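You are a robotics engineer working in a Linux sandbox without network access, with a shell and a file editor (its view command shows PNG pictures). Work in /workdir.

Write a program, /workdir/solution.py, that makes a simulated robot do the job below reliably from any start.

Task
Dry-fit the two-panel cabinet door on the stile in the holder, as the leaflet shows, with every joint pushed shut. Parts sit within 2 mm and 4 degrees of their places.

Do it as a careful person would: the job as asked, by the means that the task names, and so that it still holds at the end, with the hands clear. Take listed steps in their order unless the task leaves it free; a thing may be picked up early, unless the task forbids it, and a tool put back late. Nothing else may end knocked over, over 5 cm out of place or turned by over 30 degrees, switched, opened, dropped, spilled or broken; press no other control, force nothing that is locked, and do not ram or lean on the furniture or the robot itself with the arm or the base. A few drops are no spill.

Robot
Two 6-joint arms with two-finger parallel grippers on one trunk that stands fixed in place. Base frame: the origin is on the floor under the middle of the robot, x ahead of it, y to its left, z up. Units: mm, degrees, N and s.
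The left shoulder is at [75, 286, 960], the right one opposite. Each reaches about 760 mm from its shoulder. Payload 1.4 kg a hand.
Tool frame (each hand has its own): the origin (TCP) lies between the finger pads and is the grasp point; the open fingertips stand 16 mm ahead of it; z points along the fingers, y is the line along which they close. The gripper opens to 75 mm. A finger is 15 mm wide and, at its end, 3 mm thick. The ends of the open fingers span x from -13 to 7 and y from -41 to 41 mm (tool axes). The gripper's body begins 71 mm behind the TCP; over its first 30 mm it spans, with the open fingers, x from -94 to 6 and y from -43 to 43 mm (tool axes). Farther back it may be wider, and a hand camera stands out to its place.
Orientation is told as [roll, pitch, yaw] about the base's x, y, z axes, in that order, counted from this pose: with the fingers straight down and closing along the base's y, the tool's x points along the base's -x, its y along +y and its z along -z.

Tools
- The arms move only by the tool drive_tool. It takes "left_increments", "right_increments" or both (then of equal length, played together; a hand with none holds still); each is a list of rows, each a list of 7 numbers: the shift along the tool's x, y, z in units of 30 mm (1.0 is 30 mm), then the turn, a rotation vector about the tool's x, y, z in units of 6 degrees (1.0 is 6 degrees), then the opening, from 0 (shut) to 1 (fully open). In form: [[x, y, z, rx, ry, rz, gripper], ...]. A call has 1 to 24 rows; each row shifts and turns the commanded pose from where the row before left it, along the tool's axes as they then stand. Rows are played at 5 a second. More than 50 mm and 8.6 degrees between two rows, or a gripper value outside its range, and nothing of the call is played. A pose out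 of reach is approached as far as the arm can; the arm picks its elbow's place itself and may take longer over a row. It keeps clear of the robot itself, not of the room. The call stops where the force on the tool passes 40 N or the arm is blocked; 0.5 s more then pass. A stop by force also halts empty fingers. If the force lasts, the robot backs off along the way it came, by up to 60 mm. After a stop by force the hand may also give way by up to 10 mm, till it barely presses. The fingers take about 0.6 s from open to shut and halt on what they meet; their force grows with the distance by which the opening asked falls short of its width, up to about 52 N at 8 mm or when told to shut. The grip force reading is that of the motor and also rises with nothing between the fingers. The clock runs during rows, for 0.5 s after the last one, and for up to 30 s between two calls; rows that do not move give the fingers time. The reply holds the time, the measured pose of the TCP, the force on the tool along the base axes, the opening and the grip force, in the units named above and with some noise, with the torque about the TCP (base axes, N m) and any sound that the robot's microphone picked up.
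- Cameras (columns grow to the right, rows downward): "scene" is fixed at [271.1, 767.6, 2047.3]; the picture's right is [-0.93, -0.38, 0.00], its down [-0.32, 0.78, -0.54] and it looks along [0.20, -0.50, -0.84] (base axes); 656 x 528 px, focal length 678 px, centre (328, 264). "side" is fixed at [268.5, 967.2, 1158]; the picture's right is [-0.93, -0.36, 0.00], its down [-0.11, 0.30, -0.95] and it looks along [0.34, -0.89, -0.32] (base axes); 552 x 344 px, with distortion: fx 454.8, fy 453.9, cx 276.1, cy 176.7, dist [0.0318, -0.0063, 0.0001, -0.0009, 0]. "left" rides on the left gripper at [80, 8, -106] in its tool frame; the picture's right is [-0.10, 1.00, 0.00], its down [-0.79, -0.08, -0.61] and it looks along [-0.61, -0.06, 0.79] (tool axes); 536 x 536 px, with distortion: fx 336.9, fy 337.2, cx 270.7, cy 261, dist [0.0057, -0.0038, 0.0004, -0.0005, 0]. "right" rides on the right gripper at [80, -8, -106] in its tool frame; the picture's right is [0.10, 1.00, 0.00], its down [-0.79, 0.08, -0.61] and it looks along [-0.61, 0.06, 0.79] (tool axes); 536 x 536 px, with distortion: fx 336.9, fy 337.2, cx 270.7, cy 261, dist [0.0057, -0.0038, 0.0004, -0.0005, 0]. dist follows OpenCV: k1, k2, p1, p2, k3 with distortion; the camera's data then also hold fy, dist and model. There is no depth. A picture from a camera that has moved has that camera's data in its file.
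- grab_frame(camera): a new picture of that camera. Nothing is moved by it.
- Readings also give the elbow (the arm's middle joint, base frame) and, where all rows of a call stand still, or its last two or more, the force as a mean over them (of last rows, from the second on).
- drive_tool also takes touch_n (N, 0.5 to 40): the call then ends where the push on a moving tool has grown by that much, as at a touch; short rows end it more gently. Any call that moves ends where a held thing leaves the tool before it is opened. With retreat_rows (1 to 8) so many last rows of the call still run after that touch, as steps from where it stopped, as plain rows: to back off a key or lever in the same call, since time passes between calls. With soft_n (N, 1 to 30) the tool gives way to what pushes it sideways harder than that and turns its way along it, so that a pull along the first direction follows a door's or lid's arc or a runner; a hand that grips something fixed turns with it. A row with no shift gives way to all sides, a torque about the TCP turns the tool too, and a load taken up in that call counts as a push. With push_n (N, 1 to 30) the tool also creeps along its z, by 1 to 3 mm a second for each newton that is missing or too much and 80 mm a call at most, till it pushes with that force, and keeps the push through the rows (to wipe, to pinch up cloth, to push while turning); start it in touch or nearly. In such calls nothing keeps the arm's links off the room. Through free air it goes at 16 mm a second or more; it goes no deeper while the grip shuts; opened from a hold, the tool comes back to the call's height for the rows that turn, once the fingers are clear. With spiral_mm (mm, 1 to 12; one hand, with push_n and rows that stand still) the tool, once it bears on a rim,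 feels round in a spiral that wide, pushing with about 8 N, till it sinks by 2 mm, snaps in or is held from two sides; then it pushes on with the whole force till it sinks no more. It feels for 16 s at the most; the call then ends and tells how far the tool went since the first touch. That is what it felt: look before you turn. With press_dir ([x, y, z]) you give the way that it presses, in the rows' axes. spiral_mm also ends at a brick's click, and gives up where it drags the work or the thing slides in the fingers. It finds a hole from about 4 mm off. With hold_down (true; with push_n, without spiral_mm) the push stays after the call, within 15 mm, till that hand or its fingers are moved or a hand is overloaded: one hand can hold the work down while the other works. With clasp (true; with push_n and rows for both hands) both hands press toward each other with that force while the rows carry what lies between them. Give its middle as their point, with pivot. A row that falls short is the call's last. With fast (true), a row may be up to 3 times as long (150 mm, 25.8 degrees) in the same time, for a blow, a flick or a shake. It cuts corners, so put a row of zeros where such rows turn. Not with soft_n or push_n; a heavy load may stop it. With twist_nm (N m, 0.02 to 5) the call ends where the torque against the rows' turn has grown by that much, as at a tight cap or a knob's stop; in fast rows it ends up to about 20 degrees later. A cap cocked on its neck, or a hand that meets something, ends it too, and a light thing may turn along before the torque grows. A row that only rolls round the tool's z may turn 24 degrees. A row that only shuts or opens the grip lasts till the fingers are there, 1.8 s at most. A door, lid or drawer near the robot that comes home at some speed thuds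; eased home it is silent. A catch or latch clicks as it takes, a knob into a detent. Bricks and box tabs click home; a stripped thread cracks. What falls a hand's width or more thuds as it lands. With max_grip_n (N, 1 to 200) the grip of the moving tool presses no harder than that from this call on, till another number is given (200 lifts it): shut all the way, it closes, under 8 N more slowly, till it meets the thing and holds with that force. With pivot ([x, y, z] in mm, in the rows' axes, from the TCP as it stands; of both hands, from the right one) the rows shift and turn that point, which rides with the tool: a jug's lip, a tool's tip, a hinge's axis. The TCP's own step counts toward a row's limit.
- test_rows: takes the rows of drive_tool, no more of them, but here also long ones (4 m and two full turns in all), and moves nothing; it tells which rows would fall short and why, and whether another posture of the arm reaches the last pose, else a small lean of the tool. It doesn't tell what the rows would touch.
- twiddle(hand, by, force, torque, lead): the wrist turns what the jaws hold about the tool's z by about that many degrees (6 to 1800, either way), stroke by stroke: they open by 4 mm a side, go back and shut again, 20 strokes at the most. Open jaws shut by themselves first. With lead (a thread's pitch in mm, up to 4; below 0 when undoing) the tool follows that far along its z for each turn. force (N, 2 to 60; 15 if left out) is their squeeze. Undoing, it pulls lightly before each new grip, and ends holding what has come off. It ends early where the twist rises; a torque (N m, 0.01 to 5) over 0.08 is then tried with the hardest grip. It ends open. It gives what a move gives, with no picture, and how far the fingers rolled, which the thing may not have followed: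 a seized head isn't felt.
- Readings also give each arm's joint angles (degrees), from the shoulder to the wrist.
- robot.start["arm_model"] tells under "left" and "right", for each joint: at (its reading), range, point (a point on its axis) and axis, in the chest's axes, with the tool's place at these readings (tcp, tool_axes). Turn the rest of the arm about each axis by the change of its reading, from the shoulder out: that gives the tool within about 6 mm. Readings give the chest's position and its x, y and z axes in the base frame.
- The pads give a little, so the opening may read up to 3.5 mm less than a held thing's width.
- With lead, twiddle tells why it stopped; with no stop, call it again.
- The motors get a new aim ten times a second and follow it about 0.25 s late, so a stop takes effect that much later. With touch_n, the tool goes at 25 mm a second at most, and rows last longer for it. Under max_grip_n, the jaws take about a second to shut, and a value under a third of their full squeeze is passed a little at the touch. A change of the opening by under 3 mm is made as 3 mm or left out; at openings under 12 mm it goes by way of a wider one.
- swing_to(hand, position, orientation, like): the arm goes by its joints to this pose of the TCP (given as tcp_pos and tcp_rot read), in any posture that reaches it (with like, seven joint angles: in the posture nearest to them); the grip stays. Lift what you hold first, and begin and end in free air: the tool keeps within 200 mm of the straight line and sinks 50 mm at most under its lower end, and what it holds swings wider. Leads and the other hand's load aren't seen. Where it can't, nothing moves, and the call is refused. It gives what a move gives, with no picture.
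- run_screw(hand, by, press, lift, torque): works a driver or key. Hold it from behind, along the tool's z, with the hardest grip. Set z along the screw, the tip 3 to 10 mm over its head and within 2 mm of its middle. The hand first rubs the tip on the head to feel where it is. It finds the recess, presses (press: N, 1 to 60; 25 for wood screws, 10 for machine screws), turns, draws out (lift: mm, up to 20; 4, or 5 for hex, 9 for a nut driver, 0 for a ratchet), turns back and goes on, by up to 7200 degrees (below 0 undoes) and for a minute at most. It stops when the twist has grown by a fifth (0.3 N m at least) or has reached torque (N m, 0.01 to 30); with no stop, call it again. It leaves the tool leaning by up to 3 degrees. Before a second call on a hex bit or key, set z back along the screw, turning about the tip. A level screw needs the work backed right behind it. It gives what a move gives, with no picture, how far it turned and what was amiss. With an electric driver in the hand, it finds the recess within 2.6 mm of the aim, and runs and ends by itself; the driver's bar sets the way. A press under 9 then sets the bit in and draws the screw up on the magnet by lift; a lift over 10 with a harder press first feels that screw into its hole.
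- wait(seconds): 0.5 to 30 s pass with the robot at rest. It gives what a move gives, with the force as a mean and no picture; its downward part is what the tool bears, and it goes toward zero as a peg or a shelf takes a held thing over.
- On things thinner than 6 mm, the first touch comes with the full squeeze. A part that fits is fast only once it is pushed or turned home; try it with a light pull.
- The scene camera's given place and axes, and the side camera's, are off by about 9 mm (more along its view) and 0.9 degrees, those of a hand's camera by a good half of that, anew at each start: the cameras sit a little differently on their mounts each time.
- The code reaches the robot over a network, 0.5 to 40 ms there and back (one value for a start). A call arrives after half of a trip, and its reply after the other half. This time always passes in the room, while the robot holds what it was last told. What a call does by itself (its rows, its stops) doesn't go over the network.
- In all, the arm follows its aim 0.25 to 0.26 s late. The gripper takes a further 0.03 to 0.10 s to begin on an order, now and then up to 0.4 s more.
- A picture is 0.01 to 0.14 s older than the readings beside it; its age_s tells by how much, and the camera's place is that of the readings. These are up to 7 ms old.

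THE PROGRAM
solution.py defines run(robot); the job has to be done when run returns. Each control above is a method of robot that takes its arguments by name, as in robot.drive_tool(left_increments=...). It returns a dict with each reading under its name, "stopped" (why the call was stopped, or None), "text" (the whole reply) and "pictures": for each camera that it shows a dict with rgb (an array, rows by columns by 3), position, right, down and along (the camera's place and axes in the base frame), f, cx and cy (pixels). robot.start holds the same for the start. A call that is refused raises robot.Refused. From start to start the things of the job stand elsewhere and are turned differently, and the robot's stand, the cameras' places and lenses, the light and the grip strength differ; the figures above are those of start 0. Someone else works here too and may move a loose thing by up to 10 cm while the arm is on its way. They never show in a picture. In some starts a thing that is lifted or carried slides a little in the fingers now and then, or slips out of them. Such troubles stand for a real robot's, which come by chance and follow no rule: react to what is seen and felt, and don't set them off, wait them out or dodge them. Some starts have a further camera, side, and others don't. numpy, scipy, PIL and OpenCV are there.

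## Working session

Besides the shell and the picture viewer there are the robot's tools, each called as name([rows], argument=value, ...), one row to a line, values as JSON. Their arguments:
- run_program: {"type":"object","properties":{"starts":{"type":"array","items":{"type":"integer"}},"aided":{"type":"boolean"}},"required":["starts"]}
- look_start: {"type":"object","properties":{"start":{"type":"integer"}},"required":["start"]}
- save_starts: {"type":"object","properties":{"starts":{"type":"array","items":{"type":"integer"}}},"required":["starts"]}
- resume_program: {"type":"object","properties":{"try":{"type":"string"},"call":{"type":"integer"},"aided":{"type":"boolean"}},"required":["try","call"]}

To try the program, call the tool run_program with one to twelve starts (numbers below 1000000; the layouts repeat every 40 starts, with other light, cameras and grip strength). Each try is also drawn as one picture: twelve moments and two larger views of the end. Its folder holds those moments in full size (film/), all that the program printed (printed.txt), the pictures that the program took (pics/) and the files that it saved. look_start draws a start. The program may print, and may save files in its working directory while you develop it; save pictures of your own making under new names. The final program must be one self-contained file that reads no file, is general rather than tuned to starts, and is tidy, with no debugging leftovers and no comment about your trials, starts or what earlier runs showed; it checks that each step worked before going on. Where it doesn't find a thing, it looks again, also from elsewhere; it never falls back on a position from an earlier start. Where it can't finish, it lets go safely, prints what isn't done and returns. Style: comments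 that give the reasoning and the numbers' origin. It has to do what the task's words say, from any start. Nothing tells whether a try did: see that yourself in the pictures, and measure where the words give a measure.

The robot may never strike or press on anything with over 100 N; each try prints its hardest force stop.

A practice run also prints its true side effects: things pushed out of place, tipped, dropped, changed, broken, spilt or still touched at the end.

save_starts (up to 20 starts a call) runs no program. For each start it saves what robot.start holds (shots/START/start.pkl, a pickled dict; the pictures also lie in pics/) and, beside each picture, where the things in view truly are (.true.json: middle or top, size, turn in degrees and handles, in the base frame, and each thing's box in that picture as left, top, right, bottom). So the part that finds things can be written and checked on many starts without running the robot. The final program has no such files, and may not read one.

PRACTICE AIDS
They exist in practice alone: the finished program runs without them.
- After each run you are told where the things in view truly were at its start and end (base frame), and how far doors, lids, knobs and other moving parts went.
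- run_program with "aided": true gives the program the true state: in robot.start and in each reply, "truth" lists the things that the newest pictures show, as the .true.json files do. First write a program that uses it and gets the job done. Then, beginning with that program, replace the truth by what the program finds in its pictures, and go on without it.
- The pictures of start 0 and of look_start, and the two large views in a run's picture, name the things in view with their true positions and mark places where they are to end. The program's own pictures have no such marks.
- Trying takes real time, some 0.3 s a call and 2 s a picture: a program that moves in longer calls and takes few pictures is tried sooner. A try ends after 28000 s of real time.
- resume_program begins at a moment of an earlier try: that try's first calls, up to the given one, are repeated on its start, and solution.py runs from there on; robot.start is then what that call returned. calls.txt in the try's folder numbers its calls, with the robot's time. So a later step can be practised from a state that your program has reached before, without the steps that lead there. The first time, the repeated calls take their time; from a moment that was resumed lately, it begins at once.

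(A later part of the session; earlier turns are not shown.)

```bash
cd /workdir && cat src/e_arm.py src/f_parts.py
```

```text
# ---------------------------------------------------------------------------
# One arm: where it truly is, and how to make its soft joints go where they should
# ---------------------------------------------------------------------------

# The joints act like springs to their aims (N m a degree) and trail them by their friction
# (degrees); both follow from the torques and lags that the readings show.
STIFFNESS = np.array([80, 80, 80, 10, 10, 10]) * DEG
FRICTION = np.array([0.15, 0.42, 0.12, 0.1, 0.15, 0.15])
# Weights that the motors do not allow for may hang at these points: the link, then x, y and z.
BURDENS = np.array([(1, 0, 0, 200), (2, -60, 0, 200), (3, 0, 0, 74), (6, 0, 0, 0), (6, -90, 0, -100),
                    (6, 50, 40, -100), (6, 50, -40, -100)])
# How far the readings may be off: six joint zeros, the shoulder's pose, the tool's pose.
DOUBT = np.array([1.5, 1.5, 1.5, 4, 2, 2, 25, 22, 10, 1, 1, 1.2, 1.5, 1.5, 1.5, 0.6, 0.6, 0.6])
WOBBLE = np.array([1.0, 1.0, 1.0, 0.25, 0.25, 0.25])     # what that model leaves unexplained
LONGEST_LEAD = 215.0                    # with its aim 240 mm ahead, the arm counts as blocked


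class Setback(Exception):
    """A step went wrong in a way that a fresh look and another attempt may mend."""


class NoWay(Setback):
    """A move could not be planned; nothing has moved."""


class Arm:
    def __init__(self, robot, name):
        self.robot, self.name, self.side = robot, name, 1 if name == "left" else -1
        self.mount, self.mounted = camera_mount(self.side), False      # whether that was measured
        self.error, self.doubt, self.sightings = np.zeros(18), np.diag(DOUBT), []
        self.local = np.eye(4)          # what the newest picture adds to the model
        # Why the joints lag: the burdens (N), each joint's friction and the rest (degrees).
        self.causes = np.concatenate([np.zeros(7), FRICTION, np.zeros(6)])
        self.cause_doubt = np.diag(np.concatenate([np.full(7, 1.5), FRICTION / 2, np.full(6, 0.15)]) ** 2)
        self.opening, self.squeeze = OPEN, 200
        self.held = self.grasp = None   # the part in the jaws, and the tool's pose in its frame
        self.gripped = 0.0              # the part's width between the jaws
        self.failures = 0               # setbacks with the present grasp
        self.adrift = True              # whether the robot may aim elsewhere than `aim`
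        self.other = self.parked = None     # the other arm, and the posture in which this one waits
        self.read(robot.start)
        self.aim = self.q

    def read(self, reply):
        def get(key):
            return np.array(reply[f"{self.name}_{key}"], float)

        roll, pitch, yaw = get("tcp_rot")
        joints = np.delete(get("joint angles"), 2)
        # The pose is told more finely than the angles, but is ambiguous near a stretched arm.
        fine, _ = inverse(self.side, pose(rz(yaw) @ ry(pitch) @ rx(roll) @ DOWN, get("tcp_pos")))
        self.q = fine if np.abs(fine - joints).max() < 0.5 else joints
        self.width, self.force = float(get("grip_width")), get("wrist_force")
        self.carry()

    def slipped(self):
        return self.held and self.width < self.gripped - 4.5

    def carry(self):
        if self.held:
            self.held.T = self.tool() @ inv(self.grasp)

    # -- where the arm is

    def model(self, q, error):
        return (exp6(error[..., 6:12]) @ forward(self.side, q + error[..., :6])
                @ exp6(error[..., 12:]))

    def tool(self, q=None):
        return self.local @ self.model(self.q if q is None else q, self.error)

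    def solve(self, T):
        """The readings at which the tool is truly at T, and the leeway (mm) left to the limits."""
        T = inv(self.local @ exp6(self.error[6:12])) @ T @ inv(exp6(self.error[12:]))
        q, stretch = inverse(self.side, T)
        q = q - self.error[:6]
        return q, np.minimum(stretch, 2 * np.minimum(q - LOW, HIGH - q).min(-1))

    def balls(self, q=None, opening=None):
        q = self.q if q is None else q
        base = self.local @ exp6(self.error[6:12])
        frames = links(self.side, q + self.error[:6])
        rest = np.stack([apply(base @ frames[int(n)], p) for n, *p, _ in LINK_BALLS], -2)
        hand = hand_centres(self.tool(q), self.width if opening is None else opening)
        return np.concatenate([hand, rest], -2)

    def laden(self, q, opening):
        """The balls of the arm and of what it holds, and their radii."""
        if not self.held:
            return self.balls(q, opening), ARM_RADII
        kind = self.held.kind
        return (np.vstack([self.balls(q, opening), apply(self.tool(q) @ inv(self.grasp), kind.balls)]),
                np.concatenate([ARM_RADII, kind.radii]))

    def screen(self):
        return Body("hand", hand_shape(round(self.width)), self.tool())

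    def camera_doubt(self):
        """The spread of the camera's pose, in its own frame."""
        camera = self.model(self.q, self.error) @ self.mount
        moved = self.model(self.q, self.error + 0.01 * self.doubt.T) @ self.mount
        spread = log6(inv(camera) @ moved).T / 0.01
        return np.linalg.cholesky(spread @ spread.T + np.diag(WOBBLE ** 2))

    def learn(self, camera, covariance):
        """Refits the model to all sightings of the camera's true pose, this one included."""
        weight = np.linalg.inv(np.linalg.cholesky(covariance + np.diag(WOBBLE ** 2)))
        self.sightings = self.sightings[:8] + self.sightings[8:][-50:] + [(self.q, camera, weight)]
        q, seen, weights = map(np.array, zip(*self.sightings))

        def misses(error):
            off = log6(inv(self.model(q, error[..., None, :]) @ self.mount) @ seen)
            return (weights @ off[..., None])[..., 0]

        for _ in range(3):
            miss = misses(self.error)
            J = ((misses(self.error + np.diag(0.01 * DOUBT)) - miss) / 0.01).reshape(18, -1).T
            trust = np.repeat(1 / (1 + (miss ** 2).sum(1) / 30), 6)[:, None]
            H = J.T @ (trust * J) + np.eye(18)
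            step = np.linalg.solve(H, (trust * J).T @ miss.ravel() + self.error / DOUBT)
            self.error = self.error - DOUBT * step
        self.doubt = DOUBT[:, None] * np.linalg.cholesky(np.linalg.inv(H))

    def fix(self, camera):
        self.local = camera @ inv(self.model(self.q, self.error) @ self.mount)

    # -- moving

    def play(self, aims, **options):
        """Sends the joints' aims as rows. After a stop the robot aims at where it stands."""
        aims = np.vstack([self.aim, aims])
        poses = forward(self.side, aims)
        steps = log6(inv(poses[:-1]) @ poses[1:])
        pieces = np.maximum(norm(steps[:, :3]) / 48, norm(steps[:, 3:]) / 8.2).astype(int) + 1
        aims = np.vstack([np.linspace(a, b, n + 1)[1:] for a, b, n in zip(aims, aims[1:], pieces)])
        poses = forward(self.side, np.vstack([self.aim, aims[:24]]))
        steps = log6(inv(poses[:-1]) @ poses[1:]) / (30, 30, 30, 6, 6, 6)
        rows = np.column_stack([steps, np.full(len(steps), self.opening / OPEN)])
        try:
            reply = self.robot.drive_tool(**{f"{self.name}_increments": rows.tolist()}, **options)
        except self.robot.Refused as refusal:
            raise Setback(f"the {self.name} arm refused to move: {refusal}") from None
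        self.aim = aims[:24][-1]
        self.read(reply)
        self.other.read(reply)
        if reply["stopped"]:
            self.aim, self.adrift = self.q, False
            raise Setback(f"the {self.name} arm was stopped: {reply['stopped']}")
        self.adrift |= "out of reach" in reply["text"]
        if len(aims) > 24:
            self.play(aims[24:], **options)

    def anchor(self):
        """Rows only tell steps, so the robot is told in full the pose that it aims at."""
        T = forward(self.side, self.q)
        with warnings.catch_warnings():
            warnings.simplefilter("ignore")
            angles = Rotation.from_matrix(T[:3, :3] @ DOWN).as_euler("xyz", degrees=True)
        with contextlib.suppress(self.robot.Refused):
            reply = self.robot.swing_to(hand=self.name, position=T[:3, 3].tolist(),
                                        orientation=angles.tolist())
            self.aim, self.adrift = self.q, False
            self.read(reply)

    def glide(self, aims, speed=30.0, rest=1):
        """Through the given aims at up to `speed` mm a row, starting and ending gently."""
        aims = np.vstack([self.aim, np.clip(aims, LOWEST, HIGHEST)])
        fine = np.vstack([np.linspace(a, b, 8, endpoint=False) for a, b in zip(aims, aims[1:])]
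                         + [aims[-1]])
        poses = forward(self.side, fine)
        steps = log6(inv(poses[:-1]) @ poses[1:])
        length = np.maximum(norm(steps[:, :3]), 5 * norm(steps[:, 3:])) / speed
        way = np.concatenate([[0], np.cumsum(length + 1e-9)])
        count = int(np.ceil(way[-1] + min(2.0, way[-1])))
        pace = np.minimum(np.minimum(np.arange(count), np.arange(count)[::-1]) + 1, 3)
        marks = np.cumsum(pace) / pace.sum() * way[-1]
        rows = np.column_stack([np.interp(marks, way, column) for column in fine.T])
        self.play(np.vstack([rows] + [rows[-1]] * rest))

    def lead(self, q, force, point=PINCH):
        """How far the aims must be ahead of the joints to exert a force at a point of the tool."""
        q = q + self.error[:6]
        return torques(self.side, q, apply(forward(self.side, q), point), force) / STIFFNESS

    def lags(self, q, travel):
        """What each cause adds to the joints' lag, when they have just travelled to q."""
        frames = np.array(links(self.side, q))[BURDENS[:, 0]]
        points = apply(frames, BURDENS[:, None, 1:])[:, 0]
        sags = torques(self.side, q, points, Z) * (np.arange(6) <= BURDENS[:, :1]) / STIFFNESS
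        return np.hstack([sags.T, np.diag(np.tanh(travel / 0.15)), np.eye(6)])

    def aim_for(self, q, travel=np.zeros(6)):
        """The aims at which the joints come to rest at q, in free air."""
        load = self.lead(q, Z * self.held.kind.weight, inv(self.grasp)[:3, 3]) if self.held else 0
        return q + self.lags(q, travel) @ self.causes + load

    def learn_lag(self, q, travel):
        """A Kalman step on what the joints have fallen short of q; wild misses count little."""
        H, miss = self.lags(q, travel), q - self.q
        P = self.cause_doubt + np.diag([0] * 13 + [0.03 ** 2] * 6)
        # The robot's own solution for the joints is a millimetre or so off, more than that when
        # it is put in degrees of a stretched arm.
        slack = inverse(self.side, pose(EYE, 1.5 * EYE) @ forward(self.side, q))[0] - q
        S = H @ P @ H.T + np.diag((0.7 * FRICTION) ** 2) + slack.T @ slack
        gain = P @ H.T @ np.linalg.inv(S) / (1 + miss @ np.linalg.solve(S, miss) / 40)
        self.causes, self.cause_doubt = self.causes + gain @ miss, P - gain @ H @ P

    def give(self, q):
        """How many mm the aim has to go down for each newton of a push, in a stack of postures."""
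        ahead = self.tool(q[..., None, :] + np.eye(6))[..., 2, 3] - self.tool(q)[..., None, 2, 3]
        return (ahead ** 2 / DEG / 1000 / STIFFNESS).sum(-1)

    def through(self, path, speed=30.0, free=False, force=0 * Z, point=PINCH):
        """Takes the joints through a path of readings, bearing with a force on what they meet.

        If the path ends in `free` air, it teaches how the joints lag.
        """
        travels = np.diff([self.q, *path], axis=0)
        self.glide([self.aim_for(q, travel) + self.lead(q, force, point)
                    for q, travel in zip(path, travels)], speed)
        if free and self.adrift:
            self.anchor()
            self.glide([self.aim_for(path[-1])])
        elif free:
            log_lag(self, path[-1], travels[-1])
            self.learn_lag(path[-1], travels[-1])

    def straight(self, T):
        """The readings along a straight line from here to T."""
        start = self.tool()
        way = log6(inv(start) @ T)
        count = int(max(norm(way[:3]) / 12, norm(way[3:]) / 4)) + 1
        path, leeway = self.solve(start @ exp6(np.linspace(0, way, count + 1)[1:]))
        if leeway.min() < -3:
            raise NoWay(f"the {self.name} arm does not reach")
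        return list(path)

    def move(self, T, speed=12.0, **options):
        self.through(self.straight(T), speed, **options)

    def settle(self, T, within=1.2, tries=4, points=(PINCH,)):
        """Moves to T and nudges until some points of the tool are there: the joints stick and slip."""
        self.move(T, free=True)
        goal, _ = self.solve(T)  # dev
        for attempt in range(tries):
            miss = norm((apply(self.tool(), points) - apply(T, points)) * (1, 1, 0.5)).max()
            if miss < within:
                break
            if miss > 6: say('FAR', attempt, self.name, log6(inv(T) @ self.tool()), goal - self.q, self.force)
            if miss > 8 and attempt > 1:
                raise Setback(f"something holds the {self.name} arm back")
            nudge = exp6(0.8 * log6(inv(self.tool()) @ T))
            before = self.q  # dev
            self.glide([inverse(self.side, forward(self.side, self.aim) @ nudge)[0]])
            log_lag(self, goal, self.q - before, 'nudge')

    def shove(self, travel, force, point=PINCH, aside=0 * Z, sway=1.0):
        """Pushes down through a point of the tool, on something that may give by `travel`.

        The push swings round the vertical, as the joints' friction would else cant the part;
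        `sway` scales that swing across the door.
        """
        q, _ = self.solve(shift(z=-np.linspace(0, travel, 24)) @ self.tool())
        give = self.give(q[-1])
        force = min(force, LONGEST_LEAD / give)
        ramp = int(force * give / 40) + 1
        down = np.interp(range(24), (-1, ramp, 22 - ramp, 22), (0, force, force, 2))
        swing = np.interp(range(24), (ramp - 1, 20 - ramp, 22 - ramp), (0, 1, 0))[:, None]
        circle = rz(65 * np.arange(24))[..., 0] * (sway, 1, 0)
        forces = swing * (min(force / 3, 2 + force / 12) * circle + aside) - np.outer(down, Z)
        with contextlib.suppress(Setback):
            self.play(np.clip(q + self.aim_for(q[-1]) - q[-1] + self.lead(q[-1], forces, point),
                              LOWEST, HIGHEST))
        self.relax(-Z, point)

    def relax(self, force=0 * Z, point=PINCH):
        self.glide([self.aim_for(self.q) + self.lead(self.q, force, point)])

    def jaws(self, opening, squeeze=200):
        self.opening, options = float(np.clip(opening, 0, OPEN)), {}
        if squeeze != self.squeeze:
            self.squeeze = options["max_grip_n"] = squeeze
        self.play([self.aim] * 3, **options)


# ---------------------------------------------------------------------------
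# The parts: how they can be gripped, and where they go
# ---------------------------------------------------------------------------

HALF_TURNS = [pose(R) for R in (EYE, rz(180), rx(180), ry(180))]
TWIST = HALF_TURNS[3]                   # takes the groove of a stile or end rail to its other side


def grips(closing, points, approaches, beyond, cost=0.0):
    """Tool poses that close along a part's axis, with the tips `beyond` mm past a point."""
    return [(pose(np.column_stack([np.cross(y, z), y, z]), p + (beyond - 16) * z), closing, cost)
            for p in np.array(points, float) for z in approaches
            for y in (EYE[closing], -EYE[closing])]


def fan(middle, axis, angles):
    return turn(axis, np.array(angles)) @ middle


class Kind:
    """`flips` leave the part the same; the grasps are given once and repeated for every flip."""

    def __init__(self, shape, weight, flips, grasps, lift=32, leans=(0,)):
        self.shape, self.weight, self.flips = shape, weight, np.array(flips)
        self.lift, self.leans, self.lopsided = lift, leans, len(flips) < 4
        radius = shape.half[1]
        x, z = grid(*[np.linspace(radius - h, h - radius, int(np.ceil(h / 9)) + 1)
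                      for h in shape.half[::2]])
        self.balls, self.radii = np.column_stack([x, 0 * x, z]), np.full(len(x), radius)
        rows = {tuple((flip @ T).round(1).ravel() + 0.0): (flip @ T, 2 * shape.half[axis], cost)
                for flip in HALF_TURNS for T, axis, cost in grasps}
        T, width, cost = map(np.array, zip(*rows.values()))
        palm = hand_centres(T, width)[:, ~FINGER_BALLS]
        free = box_gaps(palm, HAND_BALLS[~FINGER_BALLS, 3], np.eye(4), shape.half).min(1) > 5
        self.grasps = Grasps(T[free], width[free], cost[free], self.way_out(T[free]))

    def way_out(self, grasps):
        """How far a hand has to draw back from a grasp till even shut fingers are 12 mm clear."""
        steps = np.arange(24, 130, 6)
        fingers = hand_centres(grasps[..., None, :, :] @ shift(z=-steps), 0)[..., FINGER_BALLS, :]
        gaps = box_gaps(fingers, HAND_BALLS[FINGER_BALLS, 3], np.eye(4), self.shape.half).min(-1)
        return steps[(gaps > 12).argmax(-1)]

    def flip_between(self, a, b, within):
        """The flip that turns pose a into pose b, to within so many degrees, or None."""
        return next((flip for flip in self.flips if norm(log6(inv(a @ flip) @ b)[3:]) < within), None)


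class Grasps:
    def __init__(self, T, width, cost, back):
        self.T, self.width, self.cost, self.back = T, width, cost, back
        self.approach = np.maximum(back, 42)    # from this far back the part is looked at

    def __getitem__(self, index):
        return Grasps(self.T[index], self.width[index], self.cost[index], self.back[index])


def rail_grasps():
    """Across the width the fingers cross the grooves; along them they could slip in."""
    return (grips(0, [(0, 0, z) for z in (0, 22, 44)], fan(Y, 0, range(-60, 61, 15)), 5)
            + grips(1, [(0, 0, z) for z in (0, 25, 50)], fan(-Z, 1, range(0, 151, 30)), 3, 0.1))


# Weights are those of pine, beech and plywood of these sizes.
TENON_KIND = Kind(TENON, 0.04, HALF_TURNS,
                  grips(0, [(0, 0, 10.5)], fan(-Z, 0, (0, 20, 35, 45, 52, 60, 70, 80, 90)), 6.5)
                  + grips(0, [(0, 0, 10.5)], fan(-Z, 0, (60, 75, 90, 105, 120)), 1.0, 1.0)
                  + grips(1, [(0, 0, 10.5)], fan(-Z, 1, (0, 25, 50, 75)), 4.5, 0.2))
NARROW_KIND = Kind(NARROW_RAIL, 0.5, HALF_TURNS[::2], rail_grasps())
WIDE_KIND = Kind(WIDE_RAIL, 0.6, HALF_TURNS, rail_grasps())
STILE_KIND = Kind(STILE, 1.5, HALF_TURNS[:2], [
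    grasp for x in (0, 32, 60) for grasp in
    grips(1, [(x, 0, 8)], fan(-Z, 1, range(-60, 61, 15)), 2, x / 150)
    + (grips(2, [(x, 0, 0)], fan(Y, 2, range(-45, 46, 15)), 5, x / 150) if x else [])],
    45, (0, 10, 20, 30, 40))
PANEL_KIND = Kind(PANEL, 0.6, HALF_TURNS,
                  grips(1, [(x, 0, 60) for x in (0, 24, 48)], fan(-Z, 1, range(-60, 61, 20)), 3)
                  + grips(1, [(x, 0, z) for x in (48.5, 25) for z in (0, 30, 58)],
                          fan(-X, 1, (-60, -40, -20, -8, 0, 8, 20, 40, 60)), 3), 40)


class Part(Body):
    shape = property(lambda self: self.kind.shape)      # a closer look may change a rail's kind

    def __init__(self, name, kind, T=np.eye(4), carrier=None):
        self.name, self.kind, self.T, self.carrier, self.examined = name, kind, T, carrier, False
        self.jammed = False             # in its seat, so that it has to come out again
        self.home = carrier and (carrier, inv(carrier.T) @ T)       # its place in its tray


def kit():
    """All that is to be found on the bench, in groups that move as one."""
    def tray(name, shape, part, kind, places):
        body = Body(name, shape, shift(z=TABLE + shape.half[2]))
        return [body] + [Part(part, kind, shift(x, y, TABLE + z), body) for x, y, z in places]

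    return [[Body("leaflet", LEAFLET, shift(z=TABLE))],
            tray("stand", STAND, "panel", PANEL_KIND, [(0, -28, 78), (0, 28, 78)]),
            tray("block", BLOCK, "tenon", TENON_KIND, zip(*grid((-32.5, 32.5), (-50, 0, 50), [25]))),
            *([Part(name, kind)] for name, kind in [("stile", STILE_KIND), ("rail", NARROW_KIND)] * 2
              + [("rail", WIDE_KIND)])]


def upward(T):
    """The pose, turned over about its x axis if need be so that its z axis points up."""
    return T if T[2, 2] > 0 else T @ HALF_TURNS[2]


class Seat:
    """A part's place on its base. It goes in straight down, and meets its mates `entry` mm above.

    Each of its `ways` is an angle by which the part may lean toward the robot (where the arm
    does not reach otherwise), a height at which the hand lets go, and the cost of that. `joints`
    are the places along it where it is a push fit, and `pushes` the forces that the grip passes
    on. A part for a long, blunt slot comes in tilted by `wedge` degrees, one edge first. The seat
    sways with its `rails`, which can lean by 7 degrees and swivel by 4 on their tenons.
    """

    def __init__(self, name, kind, base, offset, entry, ways, joints=(), pushes=(), wedge=0,
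                 rails=()):
        self.name, self.kind, self.base, self.offset = name, kind, base, offset
        self.entry, self.ways, self.joints = entry, ways, joints
        self.pushes, self.wedge, self.rails = pushes, wedge, rails
        self.part = None

    @property
    def upright(self):
        return (self.base.part if isinstance(self.base, Seat) else self.base).T @ self.offset

    @property
    def T(self):
        if not self.rails:
            return self.upright
        ideal, actual, weights = [], [], np.tile((5, 5, 1), len(self.rails))
        for rail in self.rails:
            groove = 19 * np.sign((inv(rail.offset) @ self.offset)[0, 3]) * (self.kind is PANEL_KIND)
            points = np.array([(-6, 0, 65), (6, 0, 65), (0, 0, -65)]) + groove * X
            ideal += [*apply(rail.upright, points)]
            actual += [*apply(rail.part.T, points) - rail.gaps(rail.part.T) * Z]
        a, b = (np.average(points, 0, weights) for points in (ideal, actual))
        R = Rotation.align_vectors(actual - b, ideal - a, weights)[0].as_matrix()
        return pose(R, b - R @ a) @ self.upright

    def flip(self, part):
        """How a part that is at least started into this seat is turned in it, or else None."""
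        misses = self.misses(part.T)
        if part.kind is self.kind and not part.jammed and np.abs(misses[:, :2]).max() < 4 and (
                -4 < misses[:, 2].max() < self.entry - 1):
            return self.kind.flip_between(self.T, part.T, 12)

    def snap(self, T):
        """The pose nearest to T that the seat allows: only height and a little tilt are free."""
        place, half = self.T, self.kind.shape.half
        if self.gaps(T).max() < 0.5:
            return place
        # The play is about half a millimetre at the mouth; a long part tilts by its joints' gaps.
        off = log6(inv(place) @ T)
        loose = 0.6 / max(self.entry - abs(off[2]), 8) / DEG
        tilt = np.clip(off[3:5], -loose, loose)
        tilt[1] = off[4] if half[0] > 50 else tilt[1]
        foot = Z * (8 - half[2]) * np.sign(place[2, 2])
        return place @ shift(z=off[2]) @ about(foot, rx(tilt[0]) @ ry(tilt[1]))

    def gaps(self, T):
        """How far each joint stands open."""
        ends = self.kind.shape.half[0] * np.array([-1, 1])
        return np.interp(self.joints or [0], ends, self.misses(T)[:, 2])

    def misses(self, T):
        """How far each end of the lower edge of a part at T is off: along, across and up."""
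        half = self.kind.shape.half
        off = inv(upward(self.T)) @ T
        ends = np.array([(s * half[0], 0, -half[2]) for s in (-1, 1)])
        return apply(off, ends * np.sign(np.diag(off)[:3])) - ends


def seats(holder):
    """The leaflet's six steps. A tenon goes in by half its length; the grooves are 8.6 mm deep."""
    def tenons(name, z, rails):
        return [Seat(f"{name} {place} tenon", TENON_KIND, stile, shift(x, 0, z), 19.5,
                     [(0, 0, 0), (0, 6, 0.8)], [0], (14, 22), rails=rails[i:i + 1])
                for i, (place, x) in enumerate(places)]

    places = list(zip(("left", "middle", "right"), MORTISES))
    stile = Seat("lower stile", STILE_KIND, holder, np.eye(4), 30, pushes=(4, 4, 5), wedge=8,
                 ways=[(0, 0, 0)] + [(lean, 24, 0.3 + (lean / 12) ** 2)
                                     for lean in (4, 8, 12, 15, 19, 24, 30)])
    rails = [Seat(f"{place} rail", NARROW_KIND if x else WIDE_KIND, stile,
                  pose(rz(180 * (x > 0)), (x, 0, 87.5)), 19.5, [(0, 0, 0)], [0], (16, 26, 34))
             for place, x in places]
    # Once in its grooves a panel slides on by its own weight. A leaning one would bind in them, so
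    # where the arm reaches no other way, it is only set into their mouth and stood up from there.
    ways = ([(0, hold, hold / 150) for hold in (20, 50, 80, 100)]
            + [(lean, 133, 1.0 + lean / 20) for lean in (0, 3, 6, 10, 14, 18, 23, 28)])
    panels = [Seat(f"{place} panel", PANEL_KIND, stile, shift(x, 0, 86), 138.6, ways, rails=rails[i:i + 2])
              for i, (place, x) in enumerate(zip(("left", "right"), BAYS))]
    # The panel farther to the side goes first, as the hand's camera then hangs into the other bay.
    panels.sort(key=lambda seat: -abs(apply(holder.T, seat.offset[:3, 3])[1]))
    top = Seat("upper stile", STILE_KIND, stile, pose(rx(180), (0, 0, 175)), 19.5,
               [(0, 0, 0), (0, 9, 0.2), (0, 14, 0.5), (0, 17, 0.9)], MORTISES, (16,), rails=rails)
    return [stile, *tenons("lower", 22.5, []), *rails, *panels, *tenons("upper", 152.5, rails), top]
```

```bash
cd /workdir && cat src/g_cell.py
```

```text
# ---------------------------------------------------------------------------
# The work cell: what is known of the things, looking at them, and getting past them
# ---------------------------------------------------------------------------

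SOFT = 0.5                              # less support than this: not seen where it was expected
GOOD = 0.68                             # with more support, no better place is looked for
ASKEW = 2.5                             # a rail that leans by more degrees has to be set upright
MIDDLE = np.array([575.0, 0])           # of where a holder can be that both arms reach
# Where an arm waits: beside its shoulder or, if it would there hide the bench, farther back.
PARKS = np.array([(-85, 0, 88, 80, 90, 0), (-140, 40, 50, 80, 90, 0)], float)


def tipped(T, axis, angle, centre=None):
    """Tool poses turned about an axis through their pinch, or through another centre."""
    R = exp6(np.concatenate([0 * axis * angle, axis * angle], -1))[..., :3, :3]
    centre = apply(T, PINCH) if centre is None else centre
    return pose(R, centre - (R @ centre[..., None])[..., 0]) @ T


def squared(grasp):
    """The nearest grasp at which both pads lie flat on the part."""
    closing = grasp[:3, 1]
    axis = EYE[np.abs(closing).argmax()] * np.sign(closing[np.abs(closing).argmax()])
    grasp = tipped(grasp, unit(np.cross(closing, axis)), angle_between(closing, axis))
    return shift(*-axis * (axis @ grasp[:3, 3])) @ grasp


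@functools.lru_cache(maxsize=8)
def zones(x, y, tall):
    """The room that the arms keep out of, for a holder at x and y."""
    # The robot's own trunk, other people's benches on both sides, odds and ends along the back.
    boxes = [((-150, -460, 0), (160, 460, 850)), ((x + 300, y - 650, 0), (x + 900, y + 650, 1500))] + [
        ((x - 300, y + side * 650, 0), (x + 500, y + side * 1400, 930)) for side in (-1, 1)]
    if tall:    # the leaflet stands behind the holder; the panels' stand may be nearer
        boxes += [((x + near, y - 650, 0), (x + 300, y + 650, top)) for near, top in ((40, 1010), (-100, 890))]
    return [Body("zone", block_shape(2 * half), shift(*middle))
            for middle, half in (bounds(corners(*box)) for box in boxes)]


class Cell:
    def __init__(self, robot):
        self.robot, self.bodies = robot, []
        self.left, self.right = self.arms = [Arm(robot, name) for name in ("left", "right")]
        self.left.other, self.right.other = self.right, self.left
        self.rng = np.random.default_rng(1)
        self.holder, self.door = None, []       # door: the parts that are in their seats
        self.seats = []
        self.scene = None                       # the scene camera's pose, once known
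        self.setbacks = 0                       # at the present step
        self.missing = kit()                    # groups of bodies whose place is not known
        self.mirages = []                       # names and places of finds that may have been false
        self.displaced = {}                     # where things stood that have to be put back
        eye = np.array(robot.start["pictures"]["scene"]["position"], float)
        sights = unit(np.column_stack(grid(range(350, 801, 50), range(-550, 551, 50), [TABLE])) - eye)
        for arm in self.arms:
            balls = arm.balls(PARKS[0]) - eye
            hidden = (norm(balls) ** 2 - (sights @ balls.T) ** 2 < (ARM_RADII + 10) ** 2).any(1)
            arm.parked = PARKS[int(hidden.mean() > 0.02)]

    @property
    def centre(self):
        return self.holder.T[:2, 3] if self.holder else MIDDLE

    @property
    def fixed(self):
        return [self.holder, *self.door] if self.holder else []

    def group(self, body):
        """A body by itself, or a tray followed by all that stands in it."""
        tray = body.carrier or body
        return [tray] + [other for other in self.bodies if other.carrier is tray]

    def leaders(self):
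        return [body for body in self.bodies if not body.carrier and body not in self.fixed]

    def lose(self, body):
        group = self.group(body)
        group[0].examined = False
        for bodies in (self.bodies, self.door):
            bodies[:] = [other for other in bodies if other not in group]
        self.missing.append(group)

    def open_seats(self):
        return [seat for seat in self.seats if seat.part not in self.door]

    def seat(self, seat, part, flip):
        """From now on the part counts as a piece of the door, with the axes of its seat."""
        seat.part, part.T, part.examined = part, seat.snap(part.T @ inv(flip)), True
        self.door.append(part)

    def hand_with(self, part):
        return next((arm for arm in self.arms if arm.held is part), None)

    # -- looking

    def picture(self, camera):
        view = View(self.robot.grab_frame(camera=camera)["pictures"][camera])
        view.screens = [arm.screen() for arm in self.arms]
        return view

    def view(self, arm):
        view = self.picture(arm.name)
        view.T = arm.tool() @ arm.mount
        return view

    def look(self, arms, freedoms=(), reach=12, views=None, least=SOFT, widths=(1,)):
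        """Fits the hand cameras, and what the freedoms set free, to new pictures.

        While the fit is not good, the vital freedoms are widened by the next of the `widths`.
        Nothing is changed unless their bodies were found, or are out of sight.
        """
        views = views or [self.view(arm) for arm in arms]
        freed = [body for freedom in freedoms for body in freedom.members]
        vital, trials = [freedom.members for freedom in freedoms if freedom.vital], []
        for width in widths:
            cameras = [Freedom([view] + [arm.held] * bool(arm.held), view.T, arm.camera_doubt())
                       for arm, view in zip(arms, views)]
            widened = [Freedom(f.members, f.frame, f.spread * (width if f.vital else 1)) for f in freedoms]
            fit = Fit(views, list(dict.fromkeys(self.fixed + freed)), self.bodies, widened + cameras,
                      reach * width ** 0.8)
            worst = min([fit.support()[0] * (fit.support()[1] > 8)] + [
                share for share, length in map(fit.support, vital) if length > 5])
            trials.append((fit.evidence(None) - 5 * np.log(width), worst, fit, fit.x, cameras))
            fit.place(0 * fit.x)
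            if worst > GOOD:
                break
        _, worst, fit, x, cameras = max(trials, key=lambda trial: (trial[1] > least, trial[0]))
        fit.found = worst > least
        if not fit.found:
            return fit
        fit.place(x)
        for arm, view, camera in zip(arms, views, cameras):
            share, length = fit.support(self.fixed, view)
            if share > 0.6 and length > 60:
                arm.learn(view.T, fit.covariance(camera))
            arm.fix(view.T)
        for arm in self.arms:
            if arm.held:
                arm.grasp = inv(arm.held.T) @ arm.tool() if arm.held in freed else arm.grasp
        return fit

    def locate(self, arms, freedoms, reach=12, least=SOFT):
        """A look that has to succeed."""
        fit = self.look(arms, freedoms, reach, None, least, (1, 2, 4))
        if not fit.found:
            raise Setback(f"the {freedoms[0].members[0].name} is not where it should be")
        return fit.views

    def resting(self, body, mm):
        """A loose thing can slide on the bench; so can a tray, with all that stands in it."""
        group = self.group(body)
        return Freedom(group, pose(EYE, group[0].T[:3, 3]), [mm, mm, 0.4, 0.3, 0.3, mm / 3])

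    def loose(self, body, mm):
        """As above; besides, a part in a tray has 1.5 mm of play, and leans by up to 6 degrees."""
        return [self.resting(body, mm)] + [
            Freedom([part], part.T @ shift(z=8 - part.shape.half[2]),
                    [1, 0.4, 0.3, min(mm / 2, 4), 0.3, 0.3], vital=part is body)
            for part in self.group(body)[1:] if part is body or part.shape is PANEL]

    def lean(self, rail):
        return log6(inv(self.door[0].T) @ rail.part.T @ inv(rail.offset))[3]

    def rocking(self):
        """The freedoms of the door so far, once the play in it is set back to its middle.

        It has about 1 mm along the holder. The rails right themselves, unless the panels' weight
        keeps them leaning.
        """
        seated = [seat for seat in self.seats if seat.part in self.door]
        rails = [seat for seat in seated if seat.part.name == "rail"]
        offsets = [inv(seat.T) @ seat.snap(seat.part.T) for seat in seated]
        offsets[0] = offsets[0] @ shift(np.clip((inv(self.holder.T) @ self.door[0].T)[0, 3], -1.2, 1.2))
        leans = {rail: self.lean(rail) for rail in rails if abs(self.lean(rail)) > ASKEW}
        for seat, offset in zip(seated, offsets):
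            seat.part.T = seat.T @ offset
            if seat in leans:
                seat.part.T = self.door[0].T @ about(22.5 * Z, rx(leans[seat])) @ seat.offset
        freedoms = [Freedom(list(self.door), self.holder.T @ shift(z=-22.5),
                            [0.6, 0.25, 0.3, 0.4, 0.1, 0.08], vital=False)]
        groups = [[seat.part for seat in seated if seat is rail or seat.rails == [rail]]
                  for rail in rails] + [[seat.part] for seat in seated if len(seat.rails) > 1]
        for group in groups:
            foot = self.door[0].T @ shift((inv(self.door[0].T) @ group[0].T)[0, 3], 0, 22.5)
            freedoms.append(Freedom(group, foot, [0.5, 0.3, 0, 1.0, 0, 35 / group[0].shape.half[0]],
                                    vital=False))
        if groups:
            freedoms.append(Freedom(sum(groups, []), self.door[0].T @ shift(z=22.5), [0, 0, 0, 2, 0, 0]))
        return freedoms

    @staticmethod
    def in_jaws(arm, mm=2.5, degrees=5.0):
        """A gripped part can slide along the pads and turn about the line of closing."""
        arm.grasp = squared(arm.grasp)
        arm.carry()
        return Freedom([arm.held], arm.tool() @ shift(*PINCH), [mm, 0.4, mm, 0.8, degrees, 0.8])

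    # -- getting about

    def obstacles(self, *but):
        """While something tall is missing, all the room that it might take up is kept out of."""
        tall = any(body.shape is LEAFLET or body.shape is PANEL and body.carrier
                   for group in self.missing for body in group)
        return [body for body in self.bodies if body not in but] + zones(*self.centre, tall)

    def gaps(self, arm, q, opening=None, but=()):
        """How far the arm, and what it holds, stays clear of all else in these postures."""
        balls, other = arm.balls(q, opening), arm.other.balls()
        things = self.obstacles(arm.held, *but)
        gap = np.minimum(body_gap(balls, ARM_RADII, things),
                         ball_gap(balls, ARM_RADII, other, ARM_RADII))
        if arm.held:
            kind = arm.held.kind
            part = apply(arm.tool(q) @ inv(arm.grasp), kind.balls)
            own = slice(len(HAND_BALLS), None)
            gap = np.minimum.reduce([
                gap, body_gap(part, kind.radii, things), ball_gap(part, kind.radii, other, ARM_RADII),
                ball_gap(part, kind.radii, balls[..., own, :], ARM_RADII[own])])
        return gap

    def route(self, arm, goal):
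        """The shortest clear way over a few likely stops; its legs are only checked when needed."""
        ends = np.array([arm.q, goal])
        tools, end_gaps = arm.tool(ends), self.gaps(arm, ends)

        def clear(q):
            # The soft arm strays by about 10 mm on the way; near the ends less room must do.
            away = norm(arm.tool(q)[:, None, :3, 3] - tools[:, :3, 3])
            needed = np.minimum((end_gaps - 2 + 0.25 * away).min(1), 20 if arm.sightings else 45)
            return self.gaps(arm, q) > needed

        stops = [shift(back, 0, up) @ tools @ shift(z=out) for back, up, out in
                 ((0, 50, 0), (0, 0, -60), (-40, 110, 0), (-90, 60, 0), (-90, 190, 0))]
        stops, leeway = arm.solve(np.vstack(stops))
        stops = stops[leeway > 2]
        for count in (0, 60, 200):
            share = self.rng.uniform(size=(count, 6))
            extra = ends[0] + share * (ends[1] - ends[0]) + self.rng.normal(size=(count, 6)) * 22
            nodes = np.clip(np.vstack([stops, extra - (0, 15, 0, 0, 0, 0)]), LOW + 4, HIGH - 4)
            nodes[:, 2] = np.maximum(nodes[:, 2], 22)
            nodes = np.vstack([ends, nodes[clear(nodes)]]) if len(nodes) else ends
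            length = norm((nodes[:, None] - nodes) * (8, 8, 6, 4, 3, 2)) + 30
            checked = set()
            for _ in range(150):
                total, before = dijkstra(length, indices=1, return_predecessors=True)
                if np.isinf(total[0]):
                    break
                way = [0]
                while way[-1] != 1:
                    way.append(before[way[-1]])
                for a, b in set(zip(way, way[1:])) - checked:
                    leg = np.linspace(nodes[a], nodes[b], int(length[a, b] / 18) + 2)[1:-1]
                    if not clear(leg).all():
                        length[a, b] = length[b, a] = np.inf
                        break
                    checked.add((a, b))
                else:
                    return list(nodes[way[1:]])
        raise NoWay(f"the {arm.name} arm finds no clear way")

    def travel(self, arm, T):
        arm.local = np.eye(4)
        arm.carry()
        goal, leeway = arm.solve(T)
        if leeway < -3:
            raise NoWay(f"the {arm.name} arm does not reach")
        arm.through(self.route(arm, np.clip(goal, LOW, HIGH)), 24 if arm.held else 32, free=True)

    def shut(self, arm):
        """Shuts an empty hand, where nothing can get between its fingers."""
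        if self.gaps(arm, arm.q, 0) < 4:
            self.park(arm)
        arm.jaws(0)
        if arm.width > 4:
            arm.jaws(arm.width + 16)
            raise Setback(f"something is between the {arm.name} fingers")

    def park(self, arm):
        if norm(arm.q - arm.parked) > 12:
            arm.local = np.eye(4)
            self.travel(arm, arm.tool(arm.parked))

    def watch(self, arm, points, avoid=(), across=(), fresh=(), dips=(8, 22, 36, 50, 65),
              ranges=(190, 260, 340)):
        """Takes the arm's camera to where it sees the points, off the other arm's postures `avoid`.

        A line of sight at right angles to the ways `across` is preferred, and a posture unlike the
        postures `fresh`.
        """
        middle = points.mean(0)
        heading, dip, spin, far = grid(range(-100, 101, 20), dips, range(-90, 91, 45), ranges)
        # The fingers fill the picture's lower half, so the points go 16 degrees above its middle.
        sight = rz(heading) @ ry(dip)
        upside_down = np.array([[0, 0, 1], [1, 0, 0], [0, 1, 0]])
        cameras = pose(sight @ upside_down @ rz(spin) @ rx(-16),
                       middle - far[:, None] * sight[..., 0])
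        q, leeway = arm.solve(cameras @ inv(arm.mount))
        cost = far / 200 + np.abs(spin) / 400 + norm(q - arm.q) / 400
        for way in across:
            cost += 1.5 * np.abs(sight[..., 0] @ way)
        for posture in fresh:
            cost += 3 * np.exp(-(norm(q - posture) / 60) ** 2)
        index = np.flatnonzero(leeway > 10)
        index = index[self.gaps(arm, q[index]) > (22 if arm.sightings else 55)]
        other, screens = arm.other, [arm.other.screen()]
        walls = [body for body in self.fixed if not overlaps(points, [body])]
        for posture in avoid:
            index = index[ball_gap(arm.balls(q[index]), ARM_RADII, *other.laden(posture, OPEN)) > 30]
            screens = [Body("hand", screens[0].shape, other.tool(posture))]
        local = apply(inv(cameras), points)
        slope = local[..., :2] / np.maximum(local[..., 2:], 1)
        seen = (np.abs(slope) < 0.72).all(2) & (slope[..., 1] < -0.05)
        index = index[np.argsort((cost - 5 * seen.mean(1))[index])][:120]
        for i in index:
            seen[i] &= first_hit(cameras[i, :3, 3], points, screens + walls) > 1
        for i in index[np.argsort((cost - 5 * seen.mean(1))[index])][:15:3]:
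            with contextlib.suppress(NoWay):
                return self.travel(arm, cameras[i] @ inv(arm.mount))
        raise NoWay(f"the {arm.name} arm finds no place to look from")

    def attend(self, arm, poses, points):
        """Brings the arm to the first of its poses, with the other hand watching from the side."""
        # The robot also keeps the aims of a hard push clear of the other arm.
        q, _ = arm.solve(np.array(poses))
        pushing = q[-1] + arm.lead(q[-1], -Z * min(35, LONGEST_LEAD / arm.give(q[-1])))
        watch = functools.partial(self.watch, arm.other, points, avoid=[pushing, (pushing + q[-1]) / 2, *q],
                                  across=[(poses[0] @ arm.mount)[:3, 2]])
        try:
            watch()
            self.travel(arm, poses[0])
        except NoWay as e:
            say('NOWAY', e)
            with contextlib.suppress(NoWay):
                self.park(arm.other)
            self.travel(arm, poses[0])
            with contextlib.suppress(NoWay):
                watch()

    # -- the cameras on the hands

    def find_fingers(self, arm):
        """Locates the camera on its mount from the fingertips, seen dark against the wall."""
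        for pitch, heading in ((78, -10), (88, -35), (70, 10), (95, 0)):
            self.travel(arm, pose(rz(heading * arm.side) @ ry(-pitch) @ DOWN,
                                  (450, 300 * arm.side, 1120)))
            mounts = []
            for opening in (45, OPEN):
                arm.jaws(opening)
                mounts.append(mount_from_tips(self.picture(arm.name), arm.side, opening))
            if np.abs(log6(inv(mounts[0]) @ mounts[1])).max() < 1.5:
                arm.mount, arm.mounted = mounts[1], True
                return
        raise Setback(f"the {arm.name} camera does not show its fingertips")


def mount_from_tips(view, side, width):
    """The camera's pose in the tool's frame that puts both fingertips where the picture has them."""
    view.T = nominal = camera_mount(side)
    tips = np.array([(FINGERTIP + width / 2 * Y) * (1, sign, 1) for sign in (-1, 1)])
    seen = []
    for tip in tips:
        # A window round the tip, enlarged five times and turned so that the tip points up.
        at, beside = view.project(np.array([tip, tip + Y]))
        right = unit(beside - at)
        up = np.array([right[1], -right[0]])
        v, u = np.mgrid[-45:45:0.2, -45:45:0.2]
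        where = (at + u[..., None] * right - v[..., None] * up).astype(np.float32)
        grey = cv2.remap(view.channels[..., 0], where, None, cv2.INTER_CUBIC)
        dark = grey < (np.percentile(grey, 3) + np.percentile(grey, 60)) / 2
        top = np.argmax(dark.any(1))
        seen.append(where[top, int(np.flatnonzero(dark[top:top + 7].any(0)).mean()) if dark.any()
                          else 0])

    def misses(x):
        view.T = nominal @ exp6([*x[:3], 0, 0, x[3]])
        return np.append((view.project(tips) - seen).ravel(), x[3] / 5)

    misses(least_squares(misses, np.zeros(4)).x)
    return view.T
```

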